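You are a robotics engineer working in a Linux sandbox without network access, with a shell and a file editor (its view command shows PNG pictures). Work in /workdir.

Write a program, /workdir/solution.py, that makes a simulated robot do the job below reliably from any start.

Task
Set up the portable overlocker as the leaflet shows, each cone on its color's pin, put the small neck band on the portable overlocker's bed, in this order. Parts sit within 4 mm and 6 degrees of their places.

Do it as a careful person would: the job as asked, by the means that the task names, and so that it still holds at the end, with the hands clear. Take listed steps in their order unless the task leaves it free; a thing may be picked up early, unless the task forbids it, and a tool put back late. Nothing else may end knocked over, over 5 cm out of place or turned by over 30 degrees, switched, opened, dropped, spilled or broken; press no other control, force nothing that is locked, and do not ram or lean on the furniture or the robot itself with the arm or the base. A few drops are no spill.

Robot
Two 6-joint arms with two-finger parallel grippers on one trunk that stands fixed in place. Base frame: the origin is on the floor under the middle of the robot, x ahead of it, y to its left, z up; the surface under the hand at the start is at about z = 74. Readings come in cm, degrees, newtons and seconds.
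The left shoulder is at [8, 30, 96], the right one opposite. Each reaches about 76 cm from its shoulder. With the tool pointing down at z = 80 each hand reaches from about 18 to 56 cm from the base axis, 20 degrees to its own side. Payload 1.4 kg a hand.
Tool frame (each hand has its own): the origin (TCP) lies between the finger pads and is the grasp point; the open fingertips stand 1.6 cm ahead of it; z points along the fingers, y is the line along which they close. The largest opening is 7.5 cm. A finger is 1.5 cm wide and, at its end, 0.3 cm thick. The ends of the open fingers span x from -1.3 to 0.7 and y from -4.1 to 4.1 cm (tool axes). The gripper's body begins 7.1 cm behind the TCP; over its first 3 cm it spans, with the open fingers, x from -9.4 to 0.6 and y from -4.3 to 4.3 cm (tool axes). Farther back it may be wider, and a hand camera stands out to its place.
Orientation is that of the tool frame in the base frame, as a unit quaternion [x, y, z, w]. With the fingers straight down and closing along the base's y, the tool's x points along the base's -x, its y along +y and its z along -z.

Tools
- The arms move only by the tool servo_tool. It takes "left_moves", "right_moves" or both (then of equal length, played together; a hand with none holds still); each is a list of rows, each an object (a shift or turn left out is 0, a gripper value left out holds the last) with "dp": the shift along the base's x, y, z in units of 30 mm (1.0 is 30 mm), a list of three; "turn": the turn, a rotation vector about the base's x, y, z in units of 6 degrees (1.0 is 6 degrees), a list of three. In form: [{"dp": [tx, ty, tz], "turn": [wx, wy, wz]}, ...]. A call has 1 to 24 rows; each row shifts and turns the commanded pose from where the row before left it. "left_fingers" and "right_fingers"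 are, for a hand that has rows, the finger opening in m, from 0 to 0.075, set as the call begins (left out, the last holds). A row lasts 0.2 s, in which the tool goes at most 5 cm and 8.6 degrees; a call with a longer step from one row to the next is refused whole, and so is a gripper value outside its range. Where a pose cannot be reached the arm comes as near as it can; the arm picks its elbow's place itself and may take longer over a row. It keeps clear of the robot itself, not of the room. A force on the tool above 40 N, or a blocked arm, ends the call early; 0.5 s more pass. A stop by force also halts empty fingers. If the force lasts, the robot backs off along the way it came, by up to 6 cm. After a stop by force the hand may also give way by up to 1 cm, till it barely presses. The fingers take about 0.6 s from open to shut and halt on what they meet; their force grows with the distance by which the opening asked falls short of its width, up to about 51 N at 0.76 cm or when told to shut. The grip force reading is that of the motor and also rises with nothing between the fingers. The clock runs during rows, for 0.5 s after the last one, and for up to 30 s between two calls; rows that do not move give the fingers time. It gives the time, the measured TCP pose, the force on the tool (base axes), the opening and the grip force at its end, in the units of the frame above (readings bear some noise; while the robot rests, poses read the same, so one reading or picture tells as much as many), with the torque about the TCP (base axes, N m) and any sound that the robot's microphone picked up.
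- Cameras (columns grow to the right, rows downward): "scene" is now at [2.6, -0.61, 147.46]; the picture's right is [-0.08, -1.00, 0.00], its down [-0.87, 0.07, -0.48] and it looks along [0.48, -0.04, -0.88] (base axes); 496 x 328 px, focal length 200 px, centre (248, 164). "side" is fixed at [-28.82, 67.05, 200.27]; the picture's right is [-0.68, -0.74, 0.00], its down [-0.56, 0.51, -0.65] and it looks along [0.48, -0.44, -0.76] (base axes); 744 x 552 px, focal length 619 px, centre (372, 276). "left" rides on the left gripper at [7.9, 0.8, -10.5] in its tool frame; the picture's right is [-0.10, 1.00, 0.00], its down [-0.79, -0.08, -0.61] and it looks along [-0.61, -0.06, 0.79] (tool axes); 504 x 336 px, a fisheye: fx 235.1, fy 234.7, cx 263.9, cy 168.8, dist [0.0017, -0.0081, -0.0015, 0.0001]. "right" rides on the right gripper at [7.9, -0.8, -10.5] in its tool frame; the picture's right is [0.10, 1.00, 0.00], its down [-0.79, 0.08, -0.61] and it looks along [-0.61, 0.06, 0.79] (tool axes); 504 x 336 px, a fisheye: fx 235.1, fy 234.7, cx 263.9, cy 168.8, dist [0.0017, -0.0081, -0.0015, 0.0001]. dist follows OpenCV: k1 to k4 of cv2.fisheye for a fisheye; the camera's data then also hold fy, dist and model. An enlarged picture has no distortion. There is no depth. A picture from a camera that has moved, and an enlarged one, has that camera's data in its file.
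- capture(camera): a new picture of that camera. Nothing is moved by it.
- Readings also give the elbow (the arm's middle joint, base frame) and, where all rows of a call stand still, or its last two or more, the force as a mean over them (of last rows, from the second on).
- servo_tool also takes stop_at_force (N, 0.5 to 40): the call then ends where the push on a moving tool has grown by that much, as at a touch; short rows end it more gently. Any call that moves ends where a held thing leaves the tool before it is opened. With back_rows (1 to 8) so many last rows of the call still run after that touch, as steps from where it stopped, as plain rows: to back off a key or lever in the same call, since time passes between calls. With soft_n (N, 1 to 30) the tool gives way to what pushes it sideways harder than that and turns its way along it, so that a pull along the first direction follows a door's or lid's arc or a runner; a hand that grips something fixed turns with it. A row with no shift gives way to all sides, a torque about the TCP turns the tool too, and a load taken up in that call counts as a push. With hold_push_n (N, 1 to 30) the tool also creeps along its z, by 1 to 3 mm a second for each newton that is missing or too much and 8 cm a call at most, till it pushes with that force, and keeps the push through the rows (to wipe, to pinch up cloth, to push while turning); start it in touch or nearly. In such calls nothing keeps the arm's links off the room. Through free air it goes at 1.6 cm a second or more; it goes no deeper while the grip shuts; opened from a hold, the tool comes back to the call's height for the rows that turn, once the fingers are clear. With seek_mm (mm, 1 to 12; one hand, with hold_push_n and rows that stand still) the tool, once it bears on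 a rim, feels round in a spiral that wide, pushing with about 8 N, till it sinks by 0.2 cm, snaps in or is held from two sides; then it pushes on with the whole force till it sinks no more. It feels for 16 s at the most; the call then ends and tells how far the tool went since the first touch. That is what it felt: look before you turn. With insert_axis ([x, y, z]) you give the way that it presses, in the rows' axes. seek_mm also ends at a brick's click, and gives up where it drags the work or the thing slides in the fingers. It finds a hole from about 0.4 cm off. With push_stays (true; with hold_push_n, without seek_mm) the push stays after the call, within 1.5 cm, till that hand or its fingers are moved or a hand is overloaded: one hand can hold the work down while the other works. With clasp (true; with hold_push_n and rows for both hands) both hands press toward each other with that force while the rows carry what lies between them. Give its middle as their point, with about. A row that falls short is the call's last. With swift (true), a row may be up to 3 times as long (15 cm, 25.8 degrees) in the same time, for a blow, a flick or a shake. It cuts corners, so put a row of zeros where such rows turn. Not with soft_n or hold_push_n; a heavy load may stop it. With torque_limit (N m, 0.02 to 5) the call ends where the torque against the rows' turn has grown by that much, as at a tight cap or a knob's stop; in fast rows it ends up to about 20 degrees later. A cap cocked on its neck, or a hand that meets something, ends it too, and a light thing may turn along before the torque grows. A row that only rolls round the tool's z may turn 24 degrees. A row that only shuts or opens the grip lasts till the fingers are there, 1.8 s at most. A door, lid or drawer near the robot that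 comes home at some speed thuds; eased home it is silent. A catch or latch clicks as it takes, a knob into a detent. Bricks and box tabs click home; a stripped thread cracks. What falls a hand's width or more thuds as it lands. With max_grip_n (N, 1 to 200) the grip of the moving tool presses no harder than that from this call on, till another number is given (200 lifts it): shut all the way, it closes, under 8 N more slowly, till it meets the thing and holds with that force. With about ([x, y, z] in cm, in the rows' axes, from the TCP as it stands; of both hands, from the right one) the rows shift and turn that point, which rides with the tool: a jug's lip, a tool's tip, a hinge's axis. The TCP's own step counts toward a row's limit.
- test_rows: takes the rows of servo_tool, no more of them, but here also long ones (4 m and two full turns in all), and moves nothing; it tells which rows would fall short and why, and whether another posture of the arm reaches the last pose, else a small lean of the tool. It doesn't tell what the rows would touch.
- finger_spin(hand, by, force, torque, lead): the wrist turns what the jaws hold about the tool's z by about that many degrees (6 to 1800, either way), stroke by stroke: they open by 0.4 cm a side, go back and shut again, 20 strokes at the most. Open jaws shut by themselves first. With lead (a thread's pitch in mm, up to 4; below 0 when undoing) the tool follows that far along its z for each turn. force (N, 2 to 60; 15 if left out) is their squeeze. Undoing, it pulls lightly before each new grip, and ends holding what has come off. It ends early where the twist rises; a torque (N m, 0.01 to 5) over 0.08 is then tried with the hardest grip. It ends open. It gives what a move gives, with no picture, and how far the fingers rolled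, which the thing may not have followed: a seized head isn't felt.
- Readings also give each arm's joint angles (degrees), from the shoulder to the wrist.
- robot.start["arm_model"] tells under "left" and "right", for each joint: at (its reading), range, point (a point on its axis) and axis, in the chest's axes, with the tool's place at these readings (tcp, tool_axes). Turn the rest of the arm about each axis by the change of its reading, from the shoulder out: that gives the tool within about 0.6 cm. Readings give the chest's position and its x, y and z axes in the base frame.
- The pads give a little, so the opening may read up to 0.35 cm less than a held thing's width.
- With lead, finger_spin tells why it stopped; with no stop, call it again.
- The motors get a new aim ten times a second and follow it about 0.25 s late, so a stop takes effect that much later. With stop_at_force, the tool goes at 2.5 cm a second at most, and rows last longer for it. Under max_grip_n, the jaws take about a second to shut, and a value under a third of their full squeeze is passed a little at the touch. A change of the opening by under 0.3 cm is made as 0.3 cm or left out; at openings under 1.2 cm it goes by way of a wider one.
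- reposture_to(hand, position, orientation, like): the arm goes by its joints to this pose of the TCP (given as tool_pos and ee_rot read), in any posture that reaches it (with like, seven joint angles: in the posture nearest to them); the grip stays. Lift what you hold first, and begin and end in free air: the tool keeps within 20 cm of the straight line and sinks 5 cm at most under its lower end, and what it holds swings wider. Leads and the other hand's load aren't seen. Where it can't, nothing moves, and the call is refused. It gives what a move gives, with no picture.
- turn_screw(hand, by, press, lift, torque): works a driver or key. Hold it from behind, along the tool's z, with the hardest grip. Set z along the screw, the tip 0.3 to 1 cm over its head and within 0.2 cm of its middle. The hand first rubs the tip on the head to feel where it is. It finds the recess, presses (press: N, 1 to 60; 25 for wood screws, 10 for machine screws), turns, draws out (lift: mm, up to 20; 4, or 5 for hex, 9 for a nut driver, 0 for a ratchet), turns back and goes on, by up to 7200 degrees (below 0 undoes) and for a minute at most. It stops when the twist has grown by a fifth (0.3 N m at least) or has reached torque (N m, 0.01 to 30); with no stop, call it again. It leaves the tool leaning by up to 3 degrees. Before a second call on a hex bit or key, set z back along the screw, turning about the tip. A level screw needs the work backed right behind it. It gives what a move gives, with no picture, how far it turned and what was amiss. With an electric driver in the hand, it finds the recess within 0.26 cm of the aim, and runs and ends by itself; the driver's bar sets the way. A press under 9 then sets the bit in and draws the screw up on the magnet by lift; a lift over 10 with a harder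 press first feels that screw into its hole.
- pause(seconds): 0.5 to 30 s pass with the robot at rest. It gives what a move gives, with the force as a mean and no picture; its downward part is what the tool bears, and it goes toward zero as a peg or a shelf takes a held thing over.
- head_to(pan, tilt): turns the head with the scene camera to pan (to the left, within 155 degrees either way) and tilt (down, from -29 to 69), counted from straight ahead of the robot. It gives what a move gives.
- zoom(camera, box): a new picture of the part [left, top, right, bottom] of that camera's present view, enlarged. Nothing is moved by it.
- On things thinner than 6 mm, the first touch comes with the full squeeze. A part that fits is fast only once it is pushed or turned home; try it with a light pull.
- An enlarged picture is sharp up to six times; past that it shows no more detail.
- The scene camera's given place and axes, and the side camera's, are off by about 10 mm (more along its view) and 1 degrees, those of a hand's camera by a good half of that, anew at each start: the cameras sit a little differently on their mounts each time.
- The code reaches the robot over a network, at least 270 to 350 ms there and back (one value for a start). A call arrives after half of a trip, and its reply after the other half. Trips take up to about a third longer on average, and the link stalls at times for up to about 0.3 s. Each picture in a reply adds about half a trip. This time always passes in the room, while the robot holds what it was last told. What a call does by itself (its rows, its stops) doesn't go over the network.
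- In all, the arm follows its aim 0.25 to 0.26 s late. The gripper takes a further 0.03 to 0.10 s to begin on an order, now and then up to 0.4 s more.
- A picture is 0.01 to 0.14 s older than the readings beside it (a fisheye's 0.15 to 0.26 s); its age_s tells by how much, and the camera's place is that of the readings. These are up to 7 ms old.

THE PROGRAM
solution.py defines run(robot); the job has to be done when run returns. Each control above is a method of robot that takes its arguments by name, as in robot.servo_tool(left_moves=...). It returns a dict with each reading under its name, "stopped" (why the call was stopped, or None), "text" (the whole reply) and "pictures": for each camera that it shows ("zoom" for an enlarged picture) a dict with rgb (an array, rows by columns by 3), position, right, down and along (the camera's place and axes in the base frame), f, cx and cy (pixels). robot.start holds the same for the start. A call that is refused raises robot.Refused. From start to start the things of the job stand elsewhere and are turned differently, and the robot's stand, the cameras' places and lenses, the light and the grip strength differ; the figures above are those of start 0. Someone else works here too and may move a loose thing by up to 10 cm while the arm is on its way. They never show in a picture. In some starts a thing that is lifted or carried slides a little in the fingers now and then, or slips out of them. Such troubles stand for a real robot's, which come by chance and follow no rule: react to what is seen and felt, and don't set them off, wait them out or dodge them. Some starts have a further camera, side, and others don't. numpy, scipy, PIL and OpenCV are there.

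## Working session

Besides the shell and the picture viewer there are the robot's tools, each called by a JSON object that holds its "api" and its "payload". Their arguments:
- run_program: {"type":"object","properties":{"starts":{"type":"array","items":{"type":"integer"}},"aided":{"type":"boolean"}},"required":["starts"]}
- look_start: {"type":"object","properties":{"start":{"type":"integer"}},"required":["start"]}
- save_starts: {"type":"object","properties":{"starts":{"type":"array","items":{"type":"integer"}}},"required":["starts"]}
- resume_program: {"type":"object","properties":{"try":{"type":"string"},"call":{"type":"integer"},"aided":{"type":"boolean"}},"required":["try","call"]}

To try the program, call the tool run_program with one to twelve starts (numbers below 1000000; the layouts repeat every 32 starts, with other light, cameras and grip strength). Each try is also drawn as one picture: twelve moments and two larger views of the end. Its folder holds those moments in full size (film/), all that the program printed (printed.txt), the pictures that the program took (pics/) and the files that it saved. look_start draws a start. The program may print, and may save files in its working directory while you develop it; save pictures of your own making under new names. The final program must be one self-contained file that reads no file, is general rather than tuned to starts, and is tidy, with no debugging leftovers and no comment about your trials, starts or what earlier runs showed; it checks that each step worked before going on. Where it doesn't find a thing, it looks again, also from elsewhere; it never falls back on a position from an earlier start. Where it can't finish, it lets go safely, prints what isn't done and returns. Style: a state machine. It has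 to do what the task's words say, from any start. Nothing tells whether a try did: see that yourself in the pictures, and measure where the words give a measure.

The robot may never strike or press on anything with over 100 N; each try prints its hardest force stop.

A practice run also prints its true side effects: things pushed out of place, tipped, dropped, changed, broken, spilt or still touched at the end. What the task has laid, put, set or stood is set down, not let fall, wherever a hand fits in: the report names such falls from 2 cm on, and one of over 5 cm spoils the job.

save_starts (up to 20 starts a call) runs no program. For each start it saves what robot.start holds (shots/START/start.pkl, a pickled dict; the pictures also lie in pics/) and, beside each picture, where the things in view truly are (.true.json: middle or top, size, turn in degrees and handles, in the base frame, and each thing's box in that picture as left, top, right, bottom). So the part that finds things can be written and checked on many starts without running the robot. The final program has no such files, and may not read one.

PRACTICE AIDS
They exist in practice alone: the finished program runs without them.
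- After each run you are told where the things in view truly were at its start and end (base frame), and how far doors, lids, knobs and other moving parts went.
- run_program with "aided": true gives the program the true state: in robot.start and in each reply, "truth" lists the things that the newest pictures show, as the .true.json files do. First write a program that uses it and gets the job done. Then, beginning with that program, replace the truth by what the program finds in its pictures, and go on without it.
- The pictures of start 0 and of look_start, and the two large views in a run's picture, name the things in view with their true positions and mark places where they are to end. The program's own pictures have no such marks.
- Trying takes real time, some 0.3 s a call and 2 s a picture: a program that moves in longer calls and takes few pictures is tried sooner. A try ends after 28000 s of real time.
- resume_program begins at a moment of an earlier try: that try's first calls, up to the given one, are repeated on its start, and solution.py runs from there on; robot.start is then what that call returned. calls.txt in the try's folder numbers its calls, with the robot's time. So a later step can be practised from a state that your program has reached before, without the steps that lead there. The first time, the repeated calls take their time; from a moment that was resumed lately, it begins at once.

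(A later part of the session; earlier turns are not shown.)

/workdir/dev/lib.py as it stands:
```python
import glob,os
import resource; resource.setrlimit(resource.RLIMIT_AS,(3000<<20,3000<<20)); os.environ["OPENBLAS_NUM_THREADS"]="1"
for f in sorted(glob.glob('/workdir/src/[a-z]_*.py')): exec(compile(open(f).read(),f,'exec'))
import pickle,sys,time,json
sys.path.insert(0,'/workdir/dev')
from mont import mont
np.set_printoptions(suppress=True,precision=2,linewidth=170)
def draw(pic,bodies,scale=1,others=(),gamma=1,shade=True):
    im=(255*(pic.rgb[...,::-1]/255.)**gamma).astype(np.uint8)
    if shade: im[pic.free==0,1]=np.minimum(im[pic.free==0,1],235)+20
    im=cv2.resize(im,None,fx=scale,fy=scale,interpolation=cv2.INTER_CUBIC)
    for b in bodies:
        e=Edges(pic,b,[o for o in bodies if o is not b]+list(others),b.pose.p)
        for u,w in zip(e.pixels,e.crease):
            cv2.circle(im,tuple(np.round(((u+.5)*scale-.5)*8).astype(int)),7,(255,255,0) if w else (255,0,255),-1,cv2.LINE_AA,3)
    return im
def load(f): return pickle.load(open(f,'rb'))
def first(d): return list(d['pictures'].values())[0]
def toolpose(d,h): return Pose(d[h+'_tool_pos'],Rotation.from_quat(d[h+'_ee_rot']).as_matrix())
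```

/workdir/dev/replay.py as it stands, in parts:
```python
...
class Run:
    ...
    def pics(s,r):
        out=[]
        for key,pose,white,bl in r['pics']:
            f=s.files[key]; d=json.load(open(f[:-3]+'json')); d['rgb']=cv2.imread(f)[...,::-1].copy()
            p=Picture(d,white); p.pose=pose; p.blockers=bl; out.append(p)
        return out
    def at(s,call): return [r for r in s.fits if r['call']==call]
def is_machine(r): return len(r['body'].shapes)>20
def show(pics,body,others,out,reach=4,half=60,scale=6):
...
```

```bash
cd /workdir && ls runs | tail -6; dev/lg 025_start16 mount survey | head -150
```

```text
023_start0
024_start0
025_start16
025_start22
025_start25
025_start4
[0|0|0] == START bed extension
[19|38|27] learn right q0.80 n361 [-0.21 -2.99 0.03 -0.6 0.72 -1.55]
[21|43|29] learn right q0.82 n397 [0.19 -0.15 -0.22 -0.51 -0.05 0.34]
[23|47|32] learn right q0.77 n353 [-0.21 0.04 -0.09 0.18 0.23 0.23]
[25|51|34] learn right q0.84 n360 [-0.07 0.04 -0.02 -0.07 -0.11 0.23]
[29|61|39] learn left q0.81 n404 [-0.12 -1.87 -0.41 -0.02 0.24 1.33]
[31|66|41] learn left q0.79 n379 [0.1 -0.26 -0.19 2.05 -0.14 -0.17]
[33|72|43] learn left q0.79 n338 [-0.13 -0.19 0.01 -0.03 0.09 -0.06]
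[35|76|45] learn left q0.78 n348 [-0.02 -0.03 0.04 0.05 0.07 0.08]
[36|80|47] == PLAN bed extension 2.4 right w5.5 [53.46 -29.02 74.59] 0.2(t20 h-1) 2.2(t20 h89) final 
[39|86|49] learn right q0.51 n98 [0.36 0.1 0.24 0.1 -0.28 -0.11]
[39|86|49] refit bed extension q0.85 at [11.13 -41.55 0.97] t0.3 y-1.4 d0.47/0.5 err [0.42 -0.22 0.22] T 0 yaw -92.0
[42|91|51] learn right q0.49 n89 [0.01 0. -0.02 -0.06 0.01 -0.01]
[42|91|51] refit bed extension q0.82 at [11.13 -41.58 1.09] t0.3 y-1.6 d0.13/0.6 err [0.4 -0.28 0.34] T 0 yaw -92.0
[45|96|53] grip 5.44 of 5.5
[47|98|54] learn right q0.47 n86 [-0.06 0.05 -0.08 -0.1 0.06 0.03]
[47|98|54] refit bed extension q0.90 at [10.9 -41.55 3.68] t0.5 y-1.7 d0.07/0.3 err [0.3 -0.25 0.33] T 1 yaw -92.0
[48|104|57] !! SETBACK the right arm did not arrive
[48|104|57] == RECOVER bed extension
[49|107|59] !! SETBACK the right arm did not arrive
[49|107|59] == RECOVER bed extension
[49|107|59] == PUT_AWAY bed extension
[52|117|64] lower F5 h 0.40 [0.05 -0.12] [-2.8 1.7 -1.2]
[53|118|65] lower F4 h 1.08 [0.13 -0.2 ] [-2.1 2. -0.2]
[55|122|66] == RECOVER bed extension
[63|127|73] == PLAN bed extension 2.4 right w5.5 [34.39 -55.82 74.38] 0.2(t10 h1) 2.2(t10 h89) final 
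[66|140|76] refit bed extension q0.89 at [-7.7 -68.51 0.34] t0.3 y-0.1 d0.17/0.5 err [-0.11 -0.35 0.39] T 0 yaw -90.0
[68|144|78] learn right q0.46 n39 [0. 0. 0. 0. 0. 0.]
[68|144|78] refit bed extension q0.53 at [-7.75 -68.42 0.46] t0.7 y0.3 d0.16/0.6 err [-0.15 -0.23 0.51] T 0 yaw -90.0
[72|150|81] grip 5.44 of 5.5
[74|152|82] refit bed extension q0.65 at [-7.79 -68.58 3.23] t1.0 y0.0 d0.13/0.4 err [-0.08 -0.36 0.58] T 0 yaw -90.0
[78|167|93] refit bed extension q0.92 at [-13.2 -16.73 6.14] t1.5 y89.6 d0.03/0.4 err [-0.15 0.12 -0.02] T 2 yaw -1.0
[82|172|96] refit bed extension q0.76 at [-13.12 -16.82 4.07] t0.3 y88.9 d0.07/0.6 err [-0.11 0.2 -0.08] T 0 yaw -1.0
[86|176|98] refit bed extension q0.74 at [-13.09 -17.09 4.25] t0.5 y89.0 d0.02/0.4 err [-0.11 0.26 -0.1 ] T 1 yaw -1.0
[90|179|101] refit bed extension q0.74 at [-13.14 -16.93 4.35] t0.5 y89.2 d0.03/0.1 err [-0.14 0.33 -0.1 ] T 1 yaw -1.0
[94|183|104] refit bed extension q0.76 at [-13.04 -16.99 4.41] t0.4 y89.0 d0.03/0.4 err [-0.07 0.24 -0.14] T 0 yaw -1.0
[95|185|105] lower F5 h 1.42 [-0.11 0. ] [1. 1.2 -0.6]
[98|189|107] refit bed extension q0.99 at [-13.04 -16.93 3.38] t0.7 y89.6 d1.17/0.6 err [-0.05 0.44 -0.37] T 0 yaw -1.0
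[100|191|108] refit bed extension q0.95 at [-13.07 -16.73 3.18] t0.2 y89.6 d0.28/0.6 err [-0.09 0.6 -0.57] T 0 yaw -1.0
[102|193|110] refit bed extension q0.89 at [-13.04 -16.58 3.21] t1.0 y89.3 d0.16/1.0 err [-0.06 0.82 -0.54] T 0 yaw -1.0
[102|193|110] !! SETBACK the bed extension does not sit in its place
[102|193|110] == RECOVER bed extension
[110|199|118] == PLAN bed extension 5.4 left w5.5 [29.94 -4.81 77.33] 3.1(t31 h-89) 2.1(t30 h-91) final 
[113|212|121] learn left q0.74 n78 [0.28 0.31 -0.12 0.44 0.09 -0.03]
[113|212|122] refit bed extension q0.75 at [-12.88 -17.61 3.56] t0.8 y89.3 d0.29/0.5 err [0.08 -0.24 -0.19] T 0 yaw -1.0
[117|218|124] refit bed extension q0.79 at [-12.92 -17.62 3.58] t0.5 y89.2 d0.04/0.4 err [0.06 -0.25 -0.17] T 0 yaw -1.0
[121|225|127] grip 5.46 of 5.5
[123|226|129] refit bed extension q0.82 at [-13.05 -17.36 6.38] t0.2 y89.3 d0.09/0.2 err [0.16 -0.13 -0.07] T 0 yaw -1.0
[125|228|130] refit bed extension q0.78 at [-13.28 -16.79 5.7 ] t0.3 y89.1 d0.09/0.1 err [0.13 -0.06 -0.05] T 1 yaw -1.0
[129|233|133] learn left q0.47 n25 [0. 0. 0. 0. 0. 0.]
[129|233|133] refit bed extension q0.76 at [-13.06 -17.1 4.23] t0.5 y89.0 d0.03/0.2 err [0.02 -0.14 -0.12] T 1 yaw -1.0
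[133|236|136] learn left q0.47 n26 [0. 0. 0. 0. 0. 0.]
[133|236|136] refit bed extension q0.75 at [-13.21 -16.9 4.28] t0.1 y89.1 d0.02/0.3 err [-0. -0.06 -0.07] T 1 yaw -1.0
[137|240|138] refit bed extension q0.73 at [-13.06 -17.1 4.39] t0.2 y89.0 d0.04/0.2 err [0.05 -0.08 -0.06] T 1 yaw -1.0
[141|244|141] learn left q0.48 n26 [0. 0. 0. 0. 0. 0.]
[141|244|141] refit bed extension q0.75 at [-13.07 -16.95 4.27] t0.3 y89.1 d0.04/0.3 err [0.12 -0.1 -0.08] T 1 yaw -1.0
[142|247|142] lower F5 h 1.24 [-0.03 0.03] [1. -0.2 1.1]
[145|251|144] refit bed extension q1.00 at [-13.07 -17.28 2.01] t0.5 y89.4 d0.25/0.6 err [0.04 -0.31 -0.14] T 0 yaw -1.0
[153|256|153] == PLAN trim catcher 2.2 right w0.25 [53.51 -37.43 74.27] 0.6(t50 h-1) 1.0(t50 h-1) final 
[156|271|157] learn right q0.48 n44 [-0.1 0.01 -0.12 -0.1 0.09 0.03]
[156|271|157] refit trim catcher q0.69 at [11.33 -49.92 0.74] t1.4 y-3.4 d0.53/2.4 err [0.63 -0.36 -0.06] T 0 yaw -2.0
[159|275|159] refit trim catcher q0.68 at [11.25 -49.71 1.04] t1.8 y-3.6 d0.37/0.7 err [0.52 -0.15 0.24] T 0 yaw -2.0
[163|283|162] grip 0.23 of 0.25
[165|284|163] refit trim catcher q0.68 at [10.64 -49.57 3.85] t1.4 y-5.1 d0.48/2.2 err [0.1 -0.39 0.35] T 0 yaw -4.0
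[167|288|166] learn right q0.34 n65 [0. 0. 0. 0. 0. 0.]
[167|288|166] refit trim catcher q0.81 at [9.61 -29.69 4.31] t0.6 y0.6 d0.39/1.2 err [-0.19 -0.24 0.11] T 1 yaw 1.0
[171|292|170] learn right q0.24 n34 [0. 0. 0. 0. 0. 0.]
[171|292|170] refit trim catcher q0.84 at [9.67 -29.64 2.99] t0.5 y-0.8 d0.08/0.1 err [-0.27 -0.21 0.09] T 2 yaw -1.0
[172|294|171] lower F5 h 1.23 [0.26 -0.02] [4.1 0.8 -2.2]
[174|296|172] learn right q0.26 n34 [0. 0. 0. 0. 0. 0.]
[174|296|172] refit trim catcher q0.82 at [9.65 -29.75 2.67] t0.5 y-1.0 d0.03/0.2 err [-0.18 -0.32 0.17] T 2 yaw -1.0
[175|298|173] lower F5 h 1.18 [0.2 0.03] [0.6 0.7 -1.4]
[177|299|174] learn right q0.30 n39 [0. 0. 0. 0. 0. 0.]
[177|299|174] refit trim catcher q0.82 at [9.7 -29.71 2.64] t0.2 y-0.8 d0.07/0.3 err [-0.22 -0.28 0.14] T 1 yaw -1.0
[181|302|177] learn right q0.27 n39 [0. 0. 0. 0. 0. 0.]
[181|302|177] refit trim catcher q0.86 at [9.78 -29.68 2.99] t0.5 y-1.2 d0.06/0.4 err [-0.26 -0.24 0.19] T 1 yaw -1.0
[182|305|178] lower F5 h 1.24 [0.34 0.01] [1.5 1.4 -1.8]
[184|306|179] learn right q0.25 n33 [0. 0. 0. 0. 0. 0.]
[184|306|179] refit trim catcher q0.78 at [9.88 -29.69 2.58] t0.2 y-1.1 d0.06/0.1 err [-0.14 -0.36 0.18] T 1 yaw -1.0
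[188|310|182] learn right q0.26 n36 [0. 0. 0. 0. 0. 0.]
[188|310|182] refit trim catcher q0.86 at [9.33 -29.79 2.89] t0.4 y-0.8 d0.03/0.3 err [-0.2 -0.24 0.19] T 1 yaw -1.0
[192|314|185] learn right q0.20 n27 [0. 0. 0. 0. 0. 0.]
[192|314|185] refit trim catcher q0.85 at [9.47 -29.79 2.97] t0.1 y-0.8 d0.04/0.1 err [-0.15 -0.35 0.17] T 1 yaw -1.0
[193|316|186] lower F5 h 1.08 [-0.03 -0.04] [-1.4 -0.4 1.8]
[195|317|187] learn right q0.27 n36 [0. 0. 0. 0. 0. 0.]
[195|317|187] refit trim catcher q0.84 at [9.38 -29.74 2.66] t0.2 y-1.0 d0.06/0.3 err [-0.14 -0.31 0.26] T 1 yaw -1.0
[198|320|189] learn right q0.34 n49 [0. 0. 0. 0. 0. 0.]
[198|320|189] refit trim catcher q0.84 at [9.66 -29.52 3.02] t0.1 y-0.9 d0.08/0.1 err [-0.16 -0.18 0.22] T 1 yaw -1.0
[199|322|190] lower F5 h 1.22 [0.43 0.07] [0.5 -0.7 -0.9]
[201|323|191] learn right q0.21 n28 [0. 0. 0. 0. 0. 0.]
[201|323|191] refit trim catcher q0.78 at [9.72 -29.63 2.58] t0.3 y-1.2 d0.05/0.3 err [-0.18 -0.3 0.28] T 1 yaw -1.0
[205|327|194] learn right q0.17 n24 [0. 0. 0. 0. 0. 0.]
[205|327|194] refit trim catcher q0.87 at [9.86 -29.82 3.16] t0.1 y-0.5 d0.01/0.2 err [-0.17 -0.39 0.16] T 1 yaw 0.0
[209|331|197] learn right q0.21 n27 [0. 0. 0. 0. 0. 0.]
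[209|331|197] refit trim catcher q0.87 at [9.65 -29.82 2.86] t0.2 y-0.8 d0.01/0.1 err [-0.28 -0.28 0.16] T 1 yaw -1.0
[210|333|198] lower F5 h 1.24 [0.34 0.09] [-0.9 -0.8 -1.9]
[212|334|200] refit trim catcher q0.75 at [9.77 -29.89 2.6 ] t0.3 y-1.2 d0.07/0.6 err [-0.15 -0.36 0.2 ] T 1 yaw -1.0
[216|338|202] learn right q0.18 n26 [0. 0. 0. 0. 0. 0.]
[216|338|202] refit trim catcher q0.84 at [10.15 -29.68 3.08] t0.7 y-1.1 d0.09/0.5 err [-0.2 -0.36 0.18] T 1 yaw -1.0
[220|342|205] learn right q0.32 n44 [0. 0. 0. 0. 0. 0.]
[220|342|205] refit trim catcher q0.83 at [9.92 -29.62 2.85] t0.5 y-0.9 d0.03/0.3 err [-0.18 -0.28 0.15] T 1 yaw -1.0
[221|345|207] lower F5 h 1.17 [0.36 0.14] [2.2 0.7 -0.5]
[223|346|208] learn right q0.22 n29 [0. 0. 0. 0. 0. 0.]
[223|346|208] refit trim catcher q0.77 at [10.07 -29.61 2.7 ] t0.3 y-1.0 d0.05/0.3 err [-0.25 -0.29 0.2 ] T 1 yaw -1.0
[227|350|211] learn right q0.24 n35 [0. 0. 0. 0. 0. 0.]
[227|350|211] refit trim catcher q0.85 at [9.3 -29.79 2.93] t0.3 y-0.9 d0.03/0.2 err [-0.23 -0.24 0.13] T 1 yaw -1.0
[228|352|212] lower F5 h 1.19 [0.32 -0.05] [1. 0.1 0.4]
[229|353|212] !! SETBACK the trim catcher does not go in
[229|353|212] == RECOVER trim catcher
[237|358|219] == PLAN trim catcher 1.1 right w0.25 [33.77 -30.13 127.97] None 1.1(t52 h-1) final 
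[239|369|223] learn right q0.40 n72 [0.26 0.25 -0. 0.07 -0.16 -0.02]
[239|369|223] refit trim catcher q0.79 at [9.91 -29.63 4.47] t0.4 y-0.2 d0.03/0.2 err [-0.03 0.12 0.17] T 0 yaw 0.0
[243|374|226] learn right q0.27 n36 [0. 0. 0. 0. 0. 0.]
[243|374|226] refit trim catcher q0.81 at [9.68 -29.76 2.92] t0.2 y-1.0 d0.01/0.1 err [0.06 -0.12 0.12] T 1 yaw -1.0
[244|376|227] lower F5 h 1.10 [0.12 -0.05] [-1.5 1.1 1.2]
[246|377|228] learn right q0.28 n38 [0. 0. 0. 0. 0. 0.]
[246|377|228] refit trim catcher q0.78 at [9.74 -29.67 2.67] t0.6 y-1.3 d0.04/0.2 err [0.03 -0.15 0.17] T 1 yaw -1.0
[250|381|231] learn right q0.27 n36 [0. 0. 0. 0. 0. 0.]
[250|381|231] refit trim catcher q0.83 at [9.53 -29.77 2.88] t0.5 y-0.8 d0.04/0.1 err [0.01 -0.01 0.18] T 0 yaw -1.0
[253|384|232] learn right q0.29 n38 [0. 0. 0. 0. 0. 0.]
[253|384|232] refit trim catcher q0.81 at [9.64 -29.72 2.88] t0.4 y-0.6 d0.05/0.2 err [0.02 -0.16 0.18] T 0 yaw 0.0
[254|386|233] lower F5 h 1.10 [0.04 -0.03] [-1.3 0.2 0.6]
[256|387|235] learn right q0.27 n37 [0. 0. 0. 0. 0. 0.]
[256|387|235] refit trim catcher q0.82 at [9.56 -29.65 2.8 ] t0.4 y-0.9 d0.05/0.6 err [-0.06 -0.02 0.2 ] T 1 yaw -1.0
[260|391|237] learn right q0.33 n49 [0. 0. 0. 0. 0. 0.]
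[260|391|237] refit trim catcher q0.83 at [9.95 -29.72 3.11] t0.3 y-1.3 d0.02/0.4 err [-0.08 -0.18 0.11] T 1 yaw -1.0
[264|395|240] learn right q0.29 n39 [0. 0. 0. 0. 0. 0.]
[264|395|240] refit trim catcher q0.79 at [9.81 -29.72 2.9 ] t0.3 y-0.7 d0.04/0.1 err [-0.02 -0.17 0.2 ] T 1 yaw 0.0
[265|397|241] lower F5 h 1.26 [0.13 -0.03] [0.5 -0.1 -2.1]
[267|398|242] learn right q0.17 n21 [0. 0. 0. 0. 0. 0.]
[267|398|242] refit trim catcher q0.77 at [9.77 -29.84 2.67] t0.5 y-1.0 d0.05/0.2 err [0.06 -0.3 0.17] T 1 yaw -1.0
[271|402|244] learn right q0.29 n41 [0. 0. 0. 0. 0. 0.]
[271|402|245] refit trim catcher q0.84 at [9.45 -29.66 2.97] t0.2 y-1.1 d0.03/0.2 err [-0.08 -0.12 0.17] T 1 yaw -1.0
[272|404|245] lower F5 h 1.11 [0.22 0.09] [-0.5 0.6 0.9]
[274|405|247] learn right q0.28 n38 [0. 0. 0. 0. 0. 0.]
[274|405|247] refit trim catcher q0.81 at [9.59 -29.69 2.87] t0.7 y-1.2 d0.04/0.5 err [-0.05 -0.16 0.26] T 1 yaw -1.0
[278|409|249] learn right q0.24 n33 [0. 0. 0. 0. 0. 0.]
[278|409|249] refit trim catcher q0.85 at [9.69 -29.66 3.01] t0.3 y-1.1 d0.04/0.3 err [-0.02 -0.31 0.21] T 1 yaw -1.0
[282|413|252] learn right q0.17 n24 [0. 0. 0. 0. 0. 0.]
[282|413|252] refit trim catcher q0.82 at [9.56 -29.68 2.84] t0.3 y-0.9 d0.05/0.1 err [-0.05 -0.34 0.24] T 1 yaw 0.0
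[286|417|254] learn right q0.30 n41 [0. 0. 0. 0. 0. 0.]
[286|417|254] refit trim catcher q0.81 at [9.68 -29.57 2.96] t0.3 y-1.1 d0.02/0.2 err [-0.05 -0.12 0.26] T 1 yaw -1.0
[287|419|255] lower F5 h 1.22 [0.02 -0. ] [-2.2 -1. 2.1]
[289|420|256] learn right q0.27 n35 [0. 0. 0. 0. 0. 0.]
[289|420|256] refit trim catcher q0.80 at [9.63 -29.63 2.67] t0.1 y-1.3 d0.03/0.3 err [0.01 -0.19 0.27] T 1 yaw -1.0
[293|424|258] learn right q0.27 n37 [0. 0. 0. 0. 0. 0.]
[293|424|258] refit trim catcher q0.82 at [9.65 -29.76 2.98] t0.3 y-0.4 d0.02/0.3 err [-0.08 -0.12 0.18] T 1 yaw 0.0
[297|428|261] learn right q0.27 n36 [0. 0. 0. 0. 0. 0.]
[297|428|261] refit trim catcher q0.77 at [9.8 -29.87 3.03] t0.2 y-1.0 d0.03/0.1 err [-0.03 -0.23 0.23] T 1 yaw -1.0
[301|432|263] learn right q0.28 n36 [0. 0. 0. 0. 0. 0.]
```

```bash
cd /workdir && cat > /tmp/v1.py <<'E'
exec(open('/workdir/dev/replay.py').read())
R=Run('025_start16')
ims=[]
for c in (167,171,239,254):
    rs=R.at(c)
    if not rs: continue
    r=[x for x in rs if is_machine(x)][0]
    P=R.pics(r)
    ims.append(draw(P[0],[r['body']],2,r['others'],0.7,False))
print(len(ims))
cv2.imwrite('/tmp/a.png',np.vstack([ims[0],ims[1]]))
E
python /tmp/v1.py
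```

```text
3
```

View /tmp/a.png

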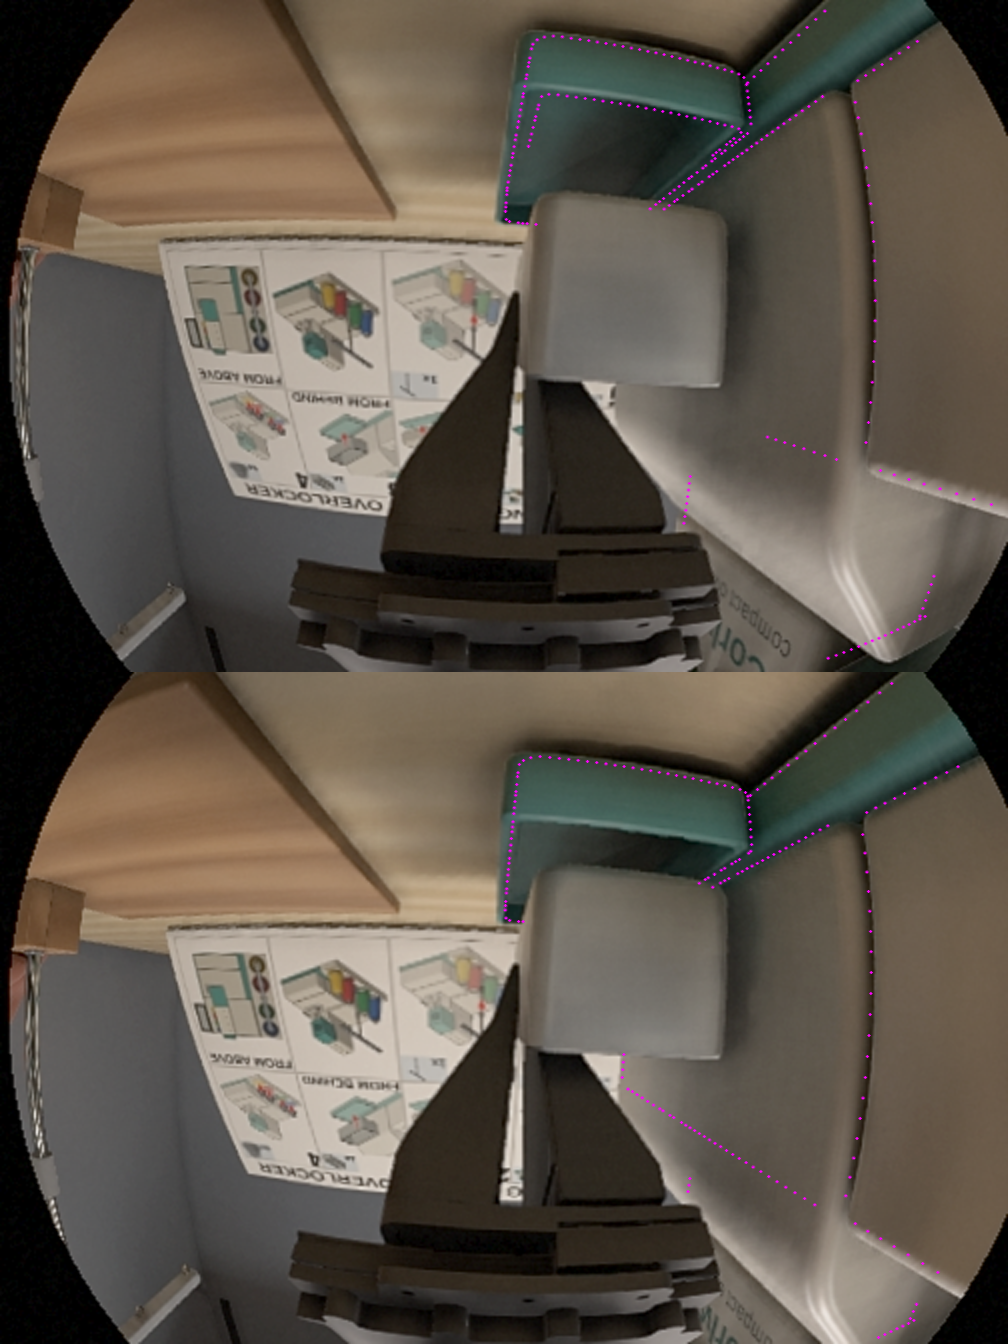

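```bash
cd /workdir && dev/lg 025_start16 mount survey learn | awk -F'[[|]' '$2>440' | grep -v "refit trim" | cut -c1-125 | head -130
```

```text
[442|639|385] refit holder q0.73 at [5.38 -0.02 11.75] t0.2 y-51.3 d0.04/0.2 err [-0.02 0.09 -0.05] T 1 yaw 15.0
[446|643|388] refit holder q0.71 at [5.15 -0.02 11.68] t0.3 y-51.2 d0.08/0.3 err [-0.05 0.1 -0.02] T 1 yaw 15.0
[447|645|389] lower F5 h 7.97 [-0.04 -0.02] [-2.2 0.7 -2.1]
[449|646|390] refit holder q0.70 at [5.11 -0.03 11.72] t0.3 y-51.3 d0.06/0.1 err [-0. 0.09 0.02] T 2 yaw 15.0
[450|652|393] lower F5 h -0.05 [0. -0.1] [-0.3 0.3 2.4]
[453|656|395] refit holder q0.69 at [5.2 -0.04 3.61] t0.3 y-51.4 d0.17/0.4 err [-0.11 0.08 0.11] T 0 yaw 15.0
[461|661|401] == PLAN holder 0.4 left w3.3 [28.3 31.02 74.46] 0.2(t10 h11) 0.2(t10 h-21) final 
[464|673|404] refit holder q0.79 at [-15.17 18.37 0.81] t0.2 y0.0 d0.37/0.3 err [-0.16 0.13 0.01] T 0 yaw 89.0
[467|678|407] refit holder q0.76 at [-15.2 18.38 0.91] t0.2 y-0.0 d0.10/0.4 err [-0.18 0.14 0.11] T 0 yaw 89.0
[470|684|409] grip 3.19 of 3.3
[472|686|410] refit holder q0.81 at [-15.28 18.29 4.02] t0.8 y-0.1 d0.06/0.6 err [-0.24 0.16 0.12] T 0 yaw 88.0
[474|690|414] refit holder q0.69 at [-4.9 -0.26 12.93] t0.2 y-30.7 d0.10/0.4 err [-0.02 0.03 -0.07] T 1 yaw 58.0
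[478|695|416] refit holder q0.79 at [-5.08 -0.08 11.71] t0.1 y-30.8 d0.04/0.1 err [0.01 0.02 -0.09] T 1 yaw 57.0
[482|699|419] refit holder q0.73 at [-5.17 0.02 11.77] t0.2 y-31.0 d0.04/0.1 err [-0.08 0.02 -0.03] T 1 yaw 57.0
[483|705|422] lower F5 h -0.09 [-0.06 -0.02] [0.1 0. 1.6]
[486|708|424] refit holder q0.68 at [-5.26 0.01 3.57] t0.7 y-30.9 d0.16/0.8 err [-0.09 0.01 0.07] T 0 yaw 57.0
[494|714|430] == PLAN holder 0.4 left w3.3 [28.24 22.39 74.44] 0.2(t10 h-14) 0.2(t10 h-21) final 
[497|726|433] refit holder q0.77 at [-15.11 9.66 0.74] t0.5 y-5.0 d0.32/0.6 err [-0.13 0.02 -0.06] T 0 yaw 89.0
[499|729|435] refit holder q0.72 at [-15.16 9.66 0.78] t0.8 y-5.0 d0.07/0.4 err [-0.17 0.02 -0.02] T 0 yaw 89.0
[501|735|437] grip 3.12 of 3.3
[503|736|439] refit holder q0.71 at [-15.25 9.58 3.63] t1.3 y-5.0 d0.06/0.4 err [-0.15 0.05 0.03] T 0 yaw 91.0
[505|741|441] refit holder q0.63 at [-12.18 -0.21 13.14] t0.7 y-10.4 d0.08/0.1 err [0.02 -0.07 0.04] T 1 yaw 85.0
[509|745|444] refit holder q0.64 at [-12.07 0.08 11.7 ] t0.4 y-10.5 d0.04/0.1 err [-0.08 -0.01 -0.1 ] T 1 yaw 85.0
[512|748|446] refit holder q0.64 at [-12.21 -0.02 11.68] t0.4 y-10.5 d0.04/0.3 err [-0. 0. -0.12] T 1 yaw 85.0
[513|754|450] lower F5 h -0.04 [-0.01 -0.14] [0. -0.6 1.7]
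[516|757|452] refit holder q0.66 at [-12.19 -0.04 3.52] t0.3 y-10.7 d0.12/0.1 err [-0.1 -0.01 0.02] T 0 yaw 85.0
[524|763|457] == PLAN blue cone 0.3 left w4.5 [43.24 22.02 74.5 ] 0.2(t20 h-11) 0.2(t20 h-21) final 
[527|774|460] refit blue cone q0.60 at [-0.11 9.54 0.71] t0.8 y-0.0 d0.24/0.5 err [-0.07 0.12 -0.04] T 0 yaw 89.0
[529|778|462] refit blue cone q0.43 at [-0.15 9.56 0.78] t0.9 y-0.0 d0.09/0.0 err [-0.11 0.14 0.03] T 0 yaw 89.0
[531|783|463] grip 4.51 of 4.5
[533|784|465] refit blue cone q0.22 at [-0.33 9.58 3.37] t1.0 y-0.1 d0.00/0.0 err [-0.07 0.14 -0.08] T 0 yaw 90.0
[533|784|465] refit blue cone q0.26 at [-0.33 9.52 3.63] t0.9 y-0.1 d0.26/1.7 err [-0.24 0.08 0.17] T 0 yaw 90.0
[533|784|465] refit blue cone q0.25 at [-0.33 9.52 3.63] t0.9 y-0.1 d0.00/0.0 err [-0.24 0.08 0.17] T 0 yaw 90.0
[533|784|465] !! SETBACK the blue cone is not in the hand as it was
[533|784|465] == RECOVER blue cone
[541|790|472] == PLAN blue cone 0.2 left w4.5 [38.39 27.06 125.03] None 0.2(t19 h-21) final 
[543|799|475] refit blue cone q0.32 at [12.21 0.06 12.69] t0.8 y-10.5 d0.26/0.8 err [-0.15 0.12 0.04] T 1 yaw 79.0
[545|801|476] refit blue cone q0.31 at [12.11 -0.09 11.67] t0.5 y-10.6 d0.03/0.2 err [-0.15 0.11 0.02] T 1 yaw 79.0
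[546|804|477] lower F5 h 4.59 [-0.12 -0.07] [6.2 -1.9 0. ]
[547|806|478] lower F8 h 3.87 [-0.19 -0.08] [6.4 -2.2 0.1]
[548|809|479] lower F12 h -0.09 [-0.03 0.01] [3.8 -1.6 3.8]
[551|813|481] refit blue cone q0.57 at [12.12 -0.03 3.8 ] t1.0 y-10.7 d0.07/1.4 err [-0.01 0.11 -0.05] T 0 yaw 79.0
[559|818|489] == PLAN red cone 0.3 left w4.5 [47.64 33.18 74.4 ] 0.2(t20 h9) 0.2(t20 h-21) final 
[562|831|492] refit red cone q0.92 at [3.91 20.69 0.81] t0.6 y-0.0 d0.53/0.6 err [-0.17 0.12 0.06] T 0 yaw 49.0
[564|834|493] refit red cone q0.81 at [3.94 20.66 0.84] t0.6 y-0.0 d0.05/0.1 err [-0.14 0.1 0.09] T 0 yaw 49.0
[566|839|495] grip 4.39 of 4.5
[568|841|497] refit red cone q0.65 at [3.96 20.77 3.46] t0.7 y-0.1 d0.11/0.2 err [-0.13 0.13 0.11] T 0 yaw 48.0
[570|846|500] refit red cone q0.49 at [-5.38 -0.17 13.04] t0.4 y-30.9 d0.09/0.7 err [-0.03 0.05 -0.11] T 0 yaw 17.0
[573|849|502] refit red cone q0.48 at [-5.12 0.01 11.64] t0.4 y-30.7 d0.08/0.4 err [-0.05 0.03 -0.01] T 0 yaw 17.0
[574|854|505] lower F5 h -0.13 [0.12 0.03] [-3.1 2. 0.1]
[577|858|508] refit red cone q0.67 at [-5.02 0.03 3.7 ] t0.7 y-30.8 d0.09/0.6 err [0.03 -0.02 -0.15] T 0 yaw 17.0
[585|863|515] == PLAN yellow cone 0.3 left w4.5 [52.36 21.96 74.41] 0.2(t20 h-6) 0.2(t20 h-31) final 
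[588|876|519] refit yellow cone q0.44 at [8.93 9.62 0.66] t1.0 y5.0 d0.32/0.9 err [-0.02 0.12 -0.09] T 0 yaw 89.0
[590|880|521] refit yellow cone q0.38 at [8.88 9.63 0.77] t0.9 y5.0 d0.12/0.1 err [-0.08 0.14 0.02] T 0 yaw 89.0
[593|886|523] grip 4.58 of 4.5
[595|887|525] refit yellow cone q0.26 at [8.82 9.49 3.32] t1.2 y4.9 d0.07/0.1 err [-0.11 0.1 0.07] T 0 yaw 90.0
[595|887|525] refit yellow cone q0.24 at [8.82 9.49 3.32] t1.2 y4.9 d0.00/0.0 err [-0.11 0.1 0.07] T 0 yaw 90.0
[595|887|525] refit yellow cone q0.24 at [8.82 9.49 3.32] t1.2 y4.9 d0.00/0.0 err [-0.11 0.1 0.07] T 0 yaw 90.0
[595|887|525] !! SETBACK the yellow cone is not in the hand as it was
[595|887|525] == RECOVER yellow cone
[603|893|531] == PLAN yellow cone 0.2 left w4.5 [38.18 27.32 125.04] None 0.2(t20 h-30) final 
[605|902|535] refit yellow cone q0.33 at [-12.21 -0.09 13.23] t0.6 y-20.9 d0.13/1.2 err [-0.06 0.03 0.08] T 1 yaw 64.0
[609|906|538] refit yellow cone q0.32 at [-12.17 -0.1 11.6 ] t0.4 y-21.0 d0.09/0.2 err [-0. 0.04 0.05] T 2 yaw 64.0
[610|912|541] lower F5 h 0.04 [0.07 0.11] [-2.2 -0.3 0.3]
[613|916|544] refit yellow cone q0.66 at [-12.38 0.11 3.98] t0.1 y-20.8 d0.26/0.6 err [-0.17 0.03 0.13] T 0 yaw 64.0
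[621|920|552] !! SETBACK no way to bring the green cone to its place
[621|920|552] == RECOVER green cone
[628|920|561] !! SETBACK no way to bring the green cone to its place
[628|920|561] == RECOVER green cone
[635|920|569] !! SETBACK no way to bring the green cone to its place
[635|920|569] == RECOVER green cone
[642|920|577] !! SETBACK no way to bring the green cone to its place
[642|920|577] == RECOVER green cone
[649|920|585] !! SETBACK no way to bring the green cone to its place
[649|920|585] == RECOVER green cone
```

```bash
cd /workdir && cat > /tmp/v1.py <<'E'
exec(open('/workdir/dev/replay.py').read())
R=Run('025_start16')
ims=[]
for c in (529,533,570,588,590,595):
    r=[x for x in R.at(c) if not is_machine(x)][0]
    P=R.pics(r)
    ims+=show(P,r['body'].at(r['fit'].pose),r['others'],None,4,60,4)
    print(c,P[0].white)
cv2.imwrite('/tmp/a.png',np.vstack([np.hstack(ims[:3]),np.hstack(ims[3:])]))
E
python /tmp/v1.py
```

```text
529 [234.53 218.35 197.5 ]
533 [234.53 218.35 197.5 ]
570 [234.53 218.35 197.5 ]
588 [234.53 218.35 197.5 ]
590 [234.53 218.35 197.5 ]
595 [234.53 218.35 197.5 ]
```

View /tmp/a.png

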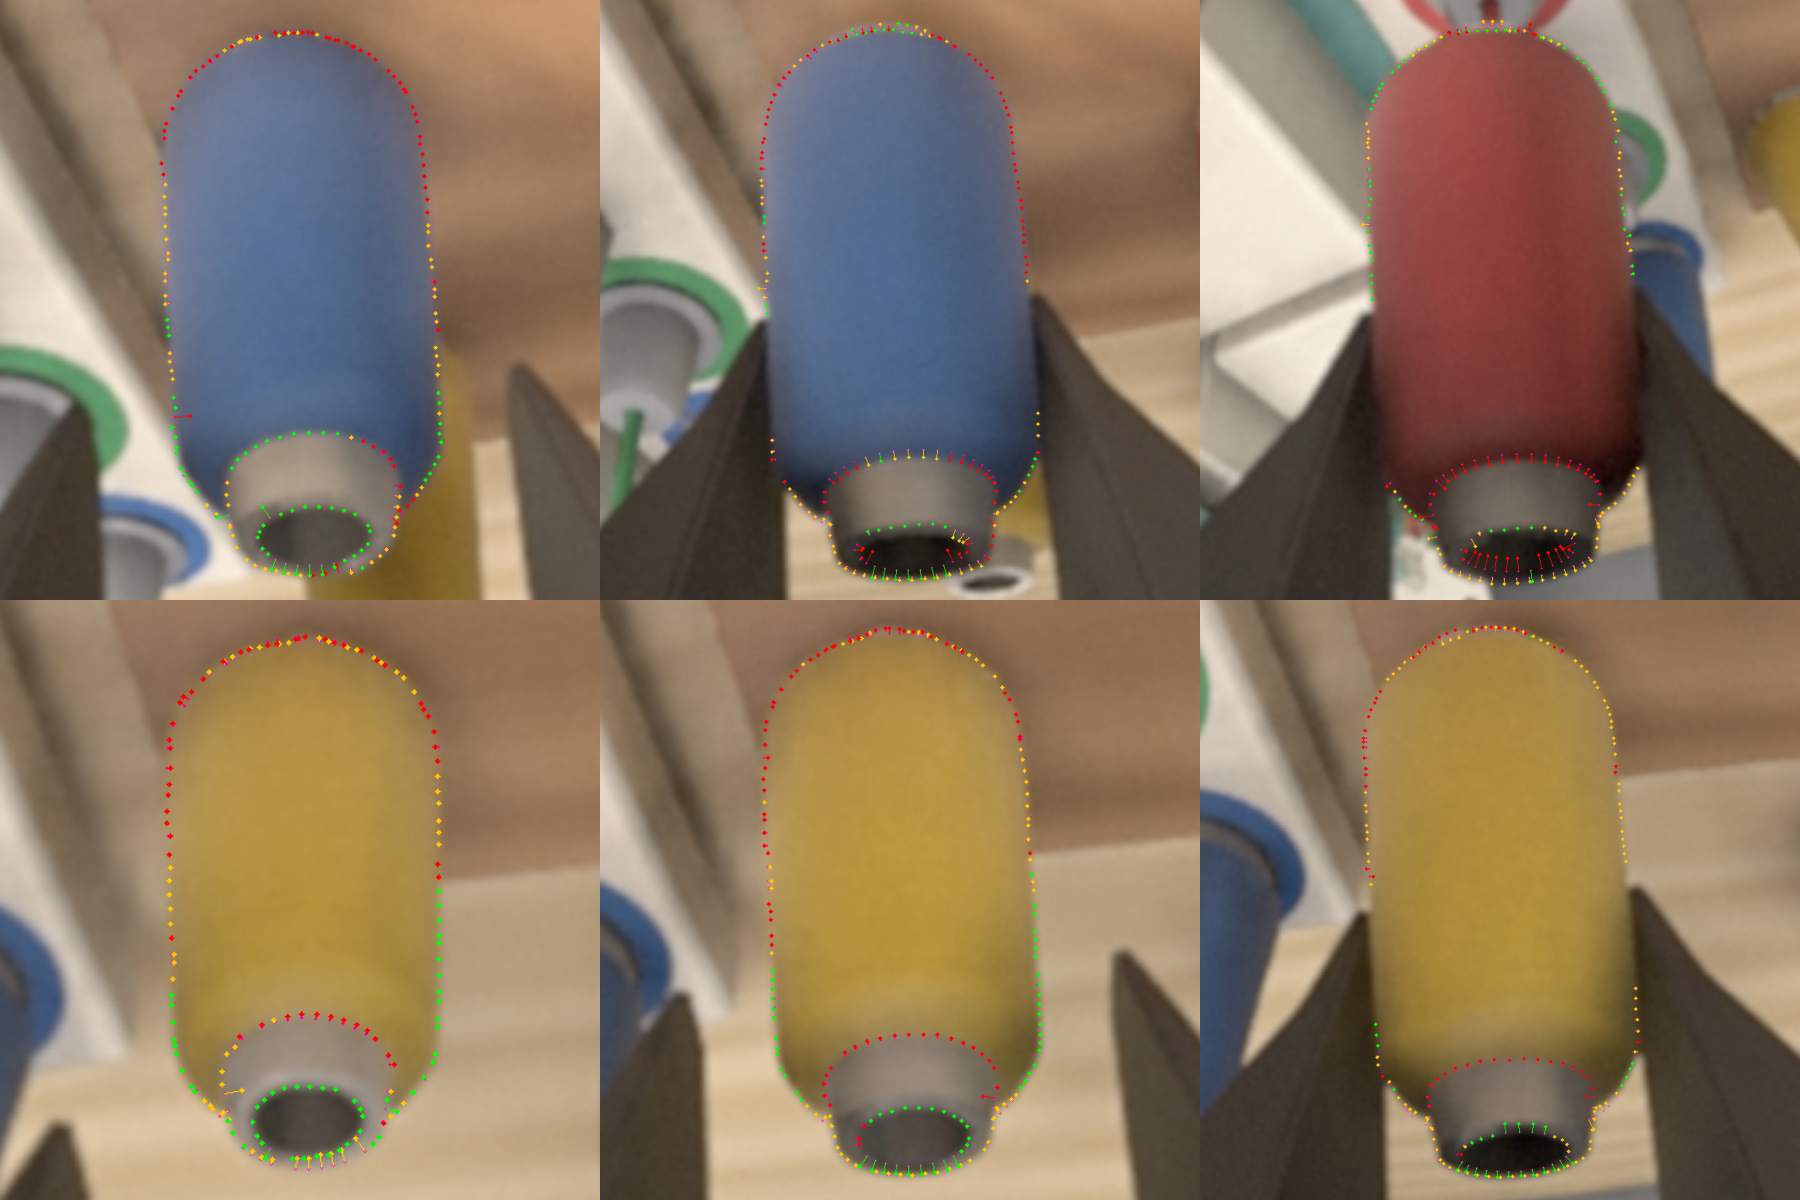

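```bash
cd /workdir && sed -n '46,52p' runs/025_start16/calls.txt | cut -c1-300; cat runs/025_start16/printed.txt | head -30; dev/lg 025_start22 mount survey learn | cut -c1-125 | tail -42
```

```text
46 97.9 s servo_tool
47 98.3 s capture
48 103.8 s servo_tool
49 107.0 s servo_tool
50 111.1 s servo_tool
51 114.4 s servo_tool
52 117.1 s servo_tool
setback: the right arm did not arrive
setback: the right arm did not arrive
setback: the bed extension does not sit in its place
setback: the trim catcher does not go in
setback: the trim catcher does not go in
setback: the blue cone is not in the hand as it was
setback: the yellow cone is not in the hand as it was
setback: no way to bring the green cone to its place
setback: no way to bring the green cone to its place
setback: no way to bring the green cone to its place
setback: no way to bring the green cone to its place
setback: no way to bring the green cone to its place
not done: green cone, thread tree, neck band
real 585s, cpu 89s, 649 calls
[98|180|106] refit bed extension q0.62 at [-13.03 -16.9 4.32] t0.3 y88.9 d0.02/0.1 err [-0.04 -0.02 -0.03] T 0 yaw 0.0
[102|184|108] refit bed extension q0.61 at [-13.13 -16.98 4.17] t0.1 y89.1 d0.03/0.0 err [-0.03 -0.07 0.02] T 0 yaw 0.0
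[103|186|110] lower F5 h 1.09 [0.02 0.01] [2.5 4.2 2.1]
[106|190|112] refit bed extension q0.94 at [-13.08 -16.98 2.14] t0.3 y89.2 d0.24/0.1 err [-0. 0.01 -0.01] T 0 yaw 0.0
[115|198|127] == PLAN trim catcher 2.3 left w0.25 [45.53 -12.08 74.4 ] 0.3(t20 h-3) 0.3(t20 h60) via [35.3 74.76 74. ] 60/0 
[118|217|132] refit trim catcher q0.85 at [7.87 -49.41 1.24] t1.3 y-2.5 d1.02/0.9 err [-0.05 -0.57 0.44] T 0 yaw -1.0
[120|220|134] refit trim catcher q0.84 at [8.08 -49.22 1.19] t1.5 y-2.2 d0.29/0.3 err [0.15 -0.37 0.39] T 0 yaw -1.0
[123|226|136] grip 0.23 of 0.25
[125|227|138] refit trim catcher q0.87 at [7.91 -49.18 3.48] t1.2 y-2.2 d0.04/0.5 err [0.2 -0.34 0.38] T 0 yaw -2.0
[129|242|147] refit trim catcher q0.82 at [-3.55 37.82 3.28] t1.2 y59.7 d0.14/0.7 err [-0.17 0.39 0.38] T 1 yaw 61.0
[129|242|147] == SET_DOWN trim catcher
[130|244|148] lower F5 h 2.43 [-0.13 0.07] [-0.9 -2.6 -1.5]
[131|246|150] lower F8 h 1.14 [-0.13 -0.01] [3. 5.7 -2.1]
[132|248|150] lower F8 h 0.74 [0.02 -0.1 ] [2.1 5.4 -1.2]
[132|248|150] !! SETBACK the trim catcher meets something on its way down
[132|248|150] == RECOVER trim catcher
[142|257|163] == PLAN trim catcher 2.1 left w0.25 [34.63 25.81 128.49] None 0.3(t20 h60) via [29.3 78.76 74. ] 60/0 
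[145|271|170] refit trim catcher q0.86 at [-9.76 41.84 3.09] t1.4 y60.1 d0.38/1.7 err [-0.33 0.48 0.49] T 2 yaw 61.0
[145|271|170] == SET_DOWN trim catcher
[146|273|171] lower F5 h 2.32 [-0. 0.21] [-3.3 -7.6 -0.4]
[147|276|172] lower F8 h 0.51 [0.14 0.18] [-2.4 -7.7 0. ]
[148|277|173] lower F8 h 0.48 [0.3 0.19] [-0.2 -0.1 0. ]
[148|277|173] !! SETBACK the trim catcher meets something on its way down
[148|277|173] == RECOVER trim catcher
[149|278|174] == PUT_AWAY trim catcher
[151|282|175] lower F5 h 3.07 [-0.09 -0.03] [-3.4 -4.3 -0.8]
[152|283|176] lower F8 h 2.37 [-0.28 0.16] [-0.4 1.1 -2.2]
[153|285|177] lower F8 h 2.65 [0.07 0.04] [-5.4 -6.8 -0.4]
[153|285|177] !! SETBACK the trim catcher meets something on its way down
[153|285|177] == RECOVER trim catcher
[154|286|177] == PUT_AWAY trim catcher
[156|288|179] lower F5 h 2.15 [-0.18 0.12] [3.5 5.7 -2.3]
[157|290|180] lower F8 h 2.08 [-0.16 0.07] [-1.6 -3.2 -0.9]
[158|291|180] lower F8 h 1.81 [-0.21 0.1 ] [3.9 6.8 -1.4]
[158|291|180] !! SETBACK the trim catcher meets something on its way down
[158|291|180] == RECOVER trim catcher
[159|292|181] == PUT_AWAY trim catcher
[161|295|183] lower F5 h 2.39 [-0.08 0.02] [3.2 5.9 -1. ]
[162|296|183] lower F8 h 1.72 [-0.35 0.21] [4.3 6.1 -1.7]
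[163|297|184] lower F8 h 1.38 [-0.23 0.13] [3.8 7.2 -2. ]
[163|297|184] !! SETBACK the trim catcher meets something on its way down
[163|297|184] == RECOVER trim catcher
```

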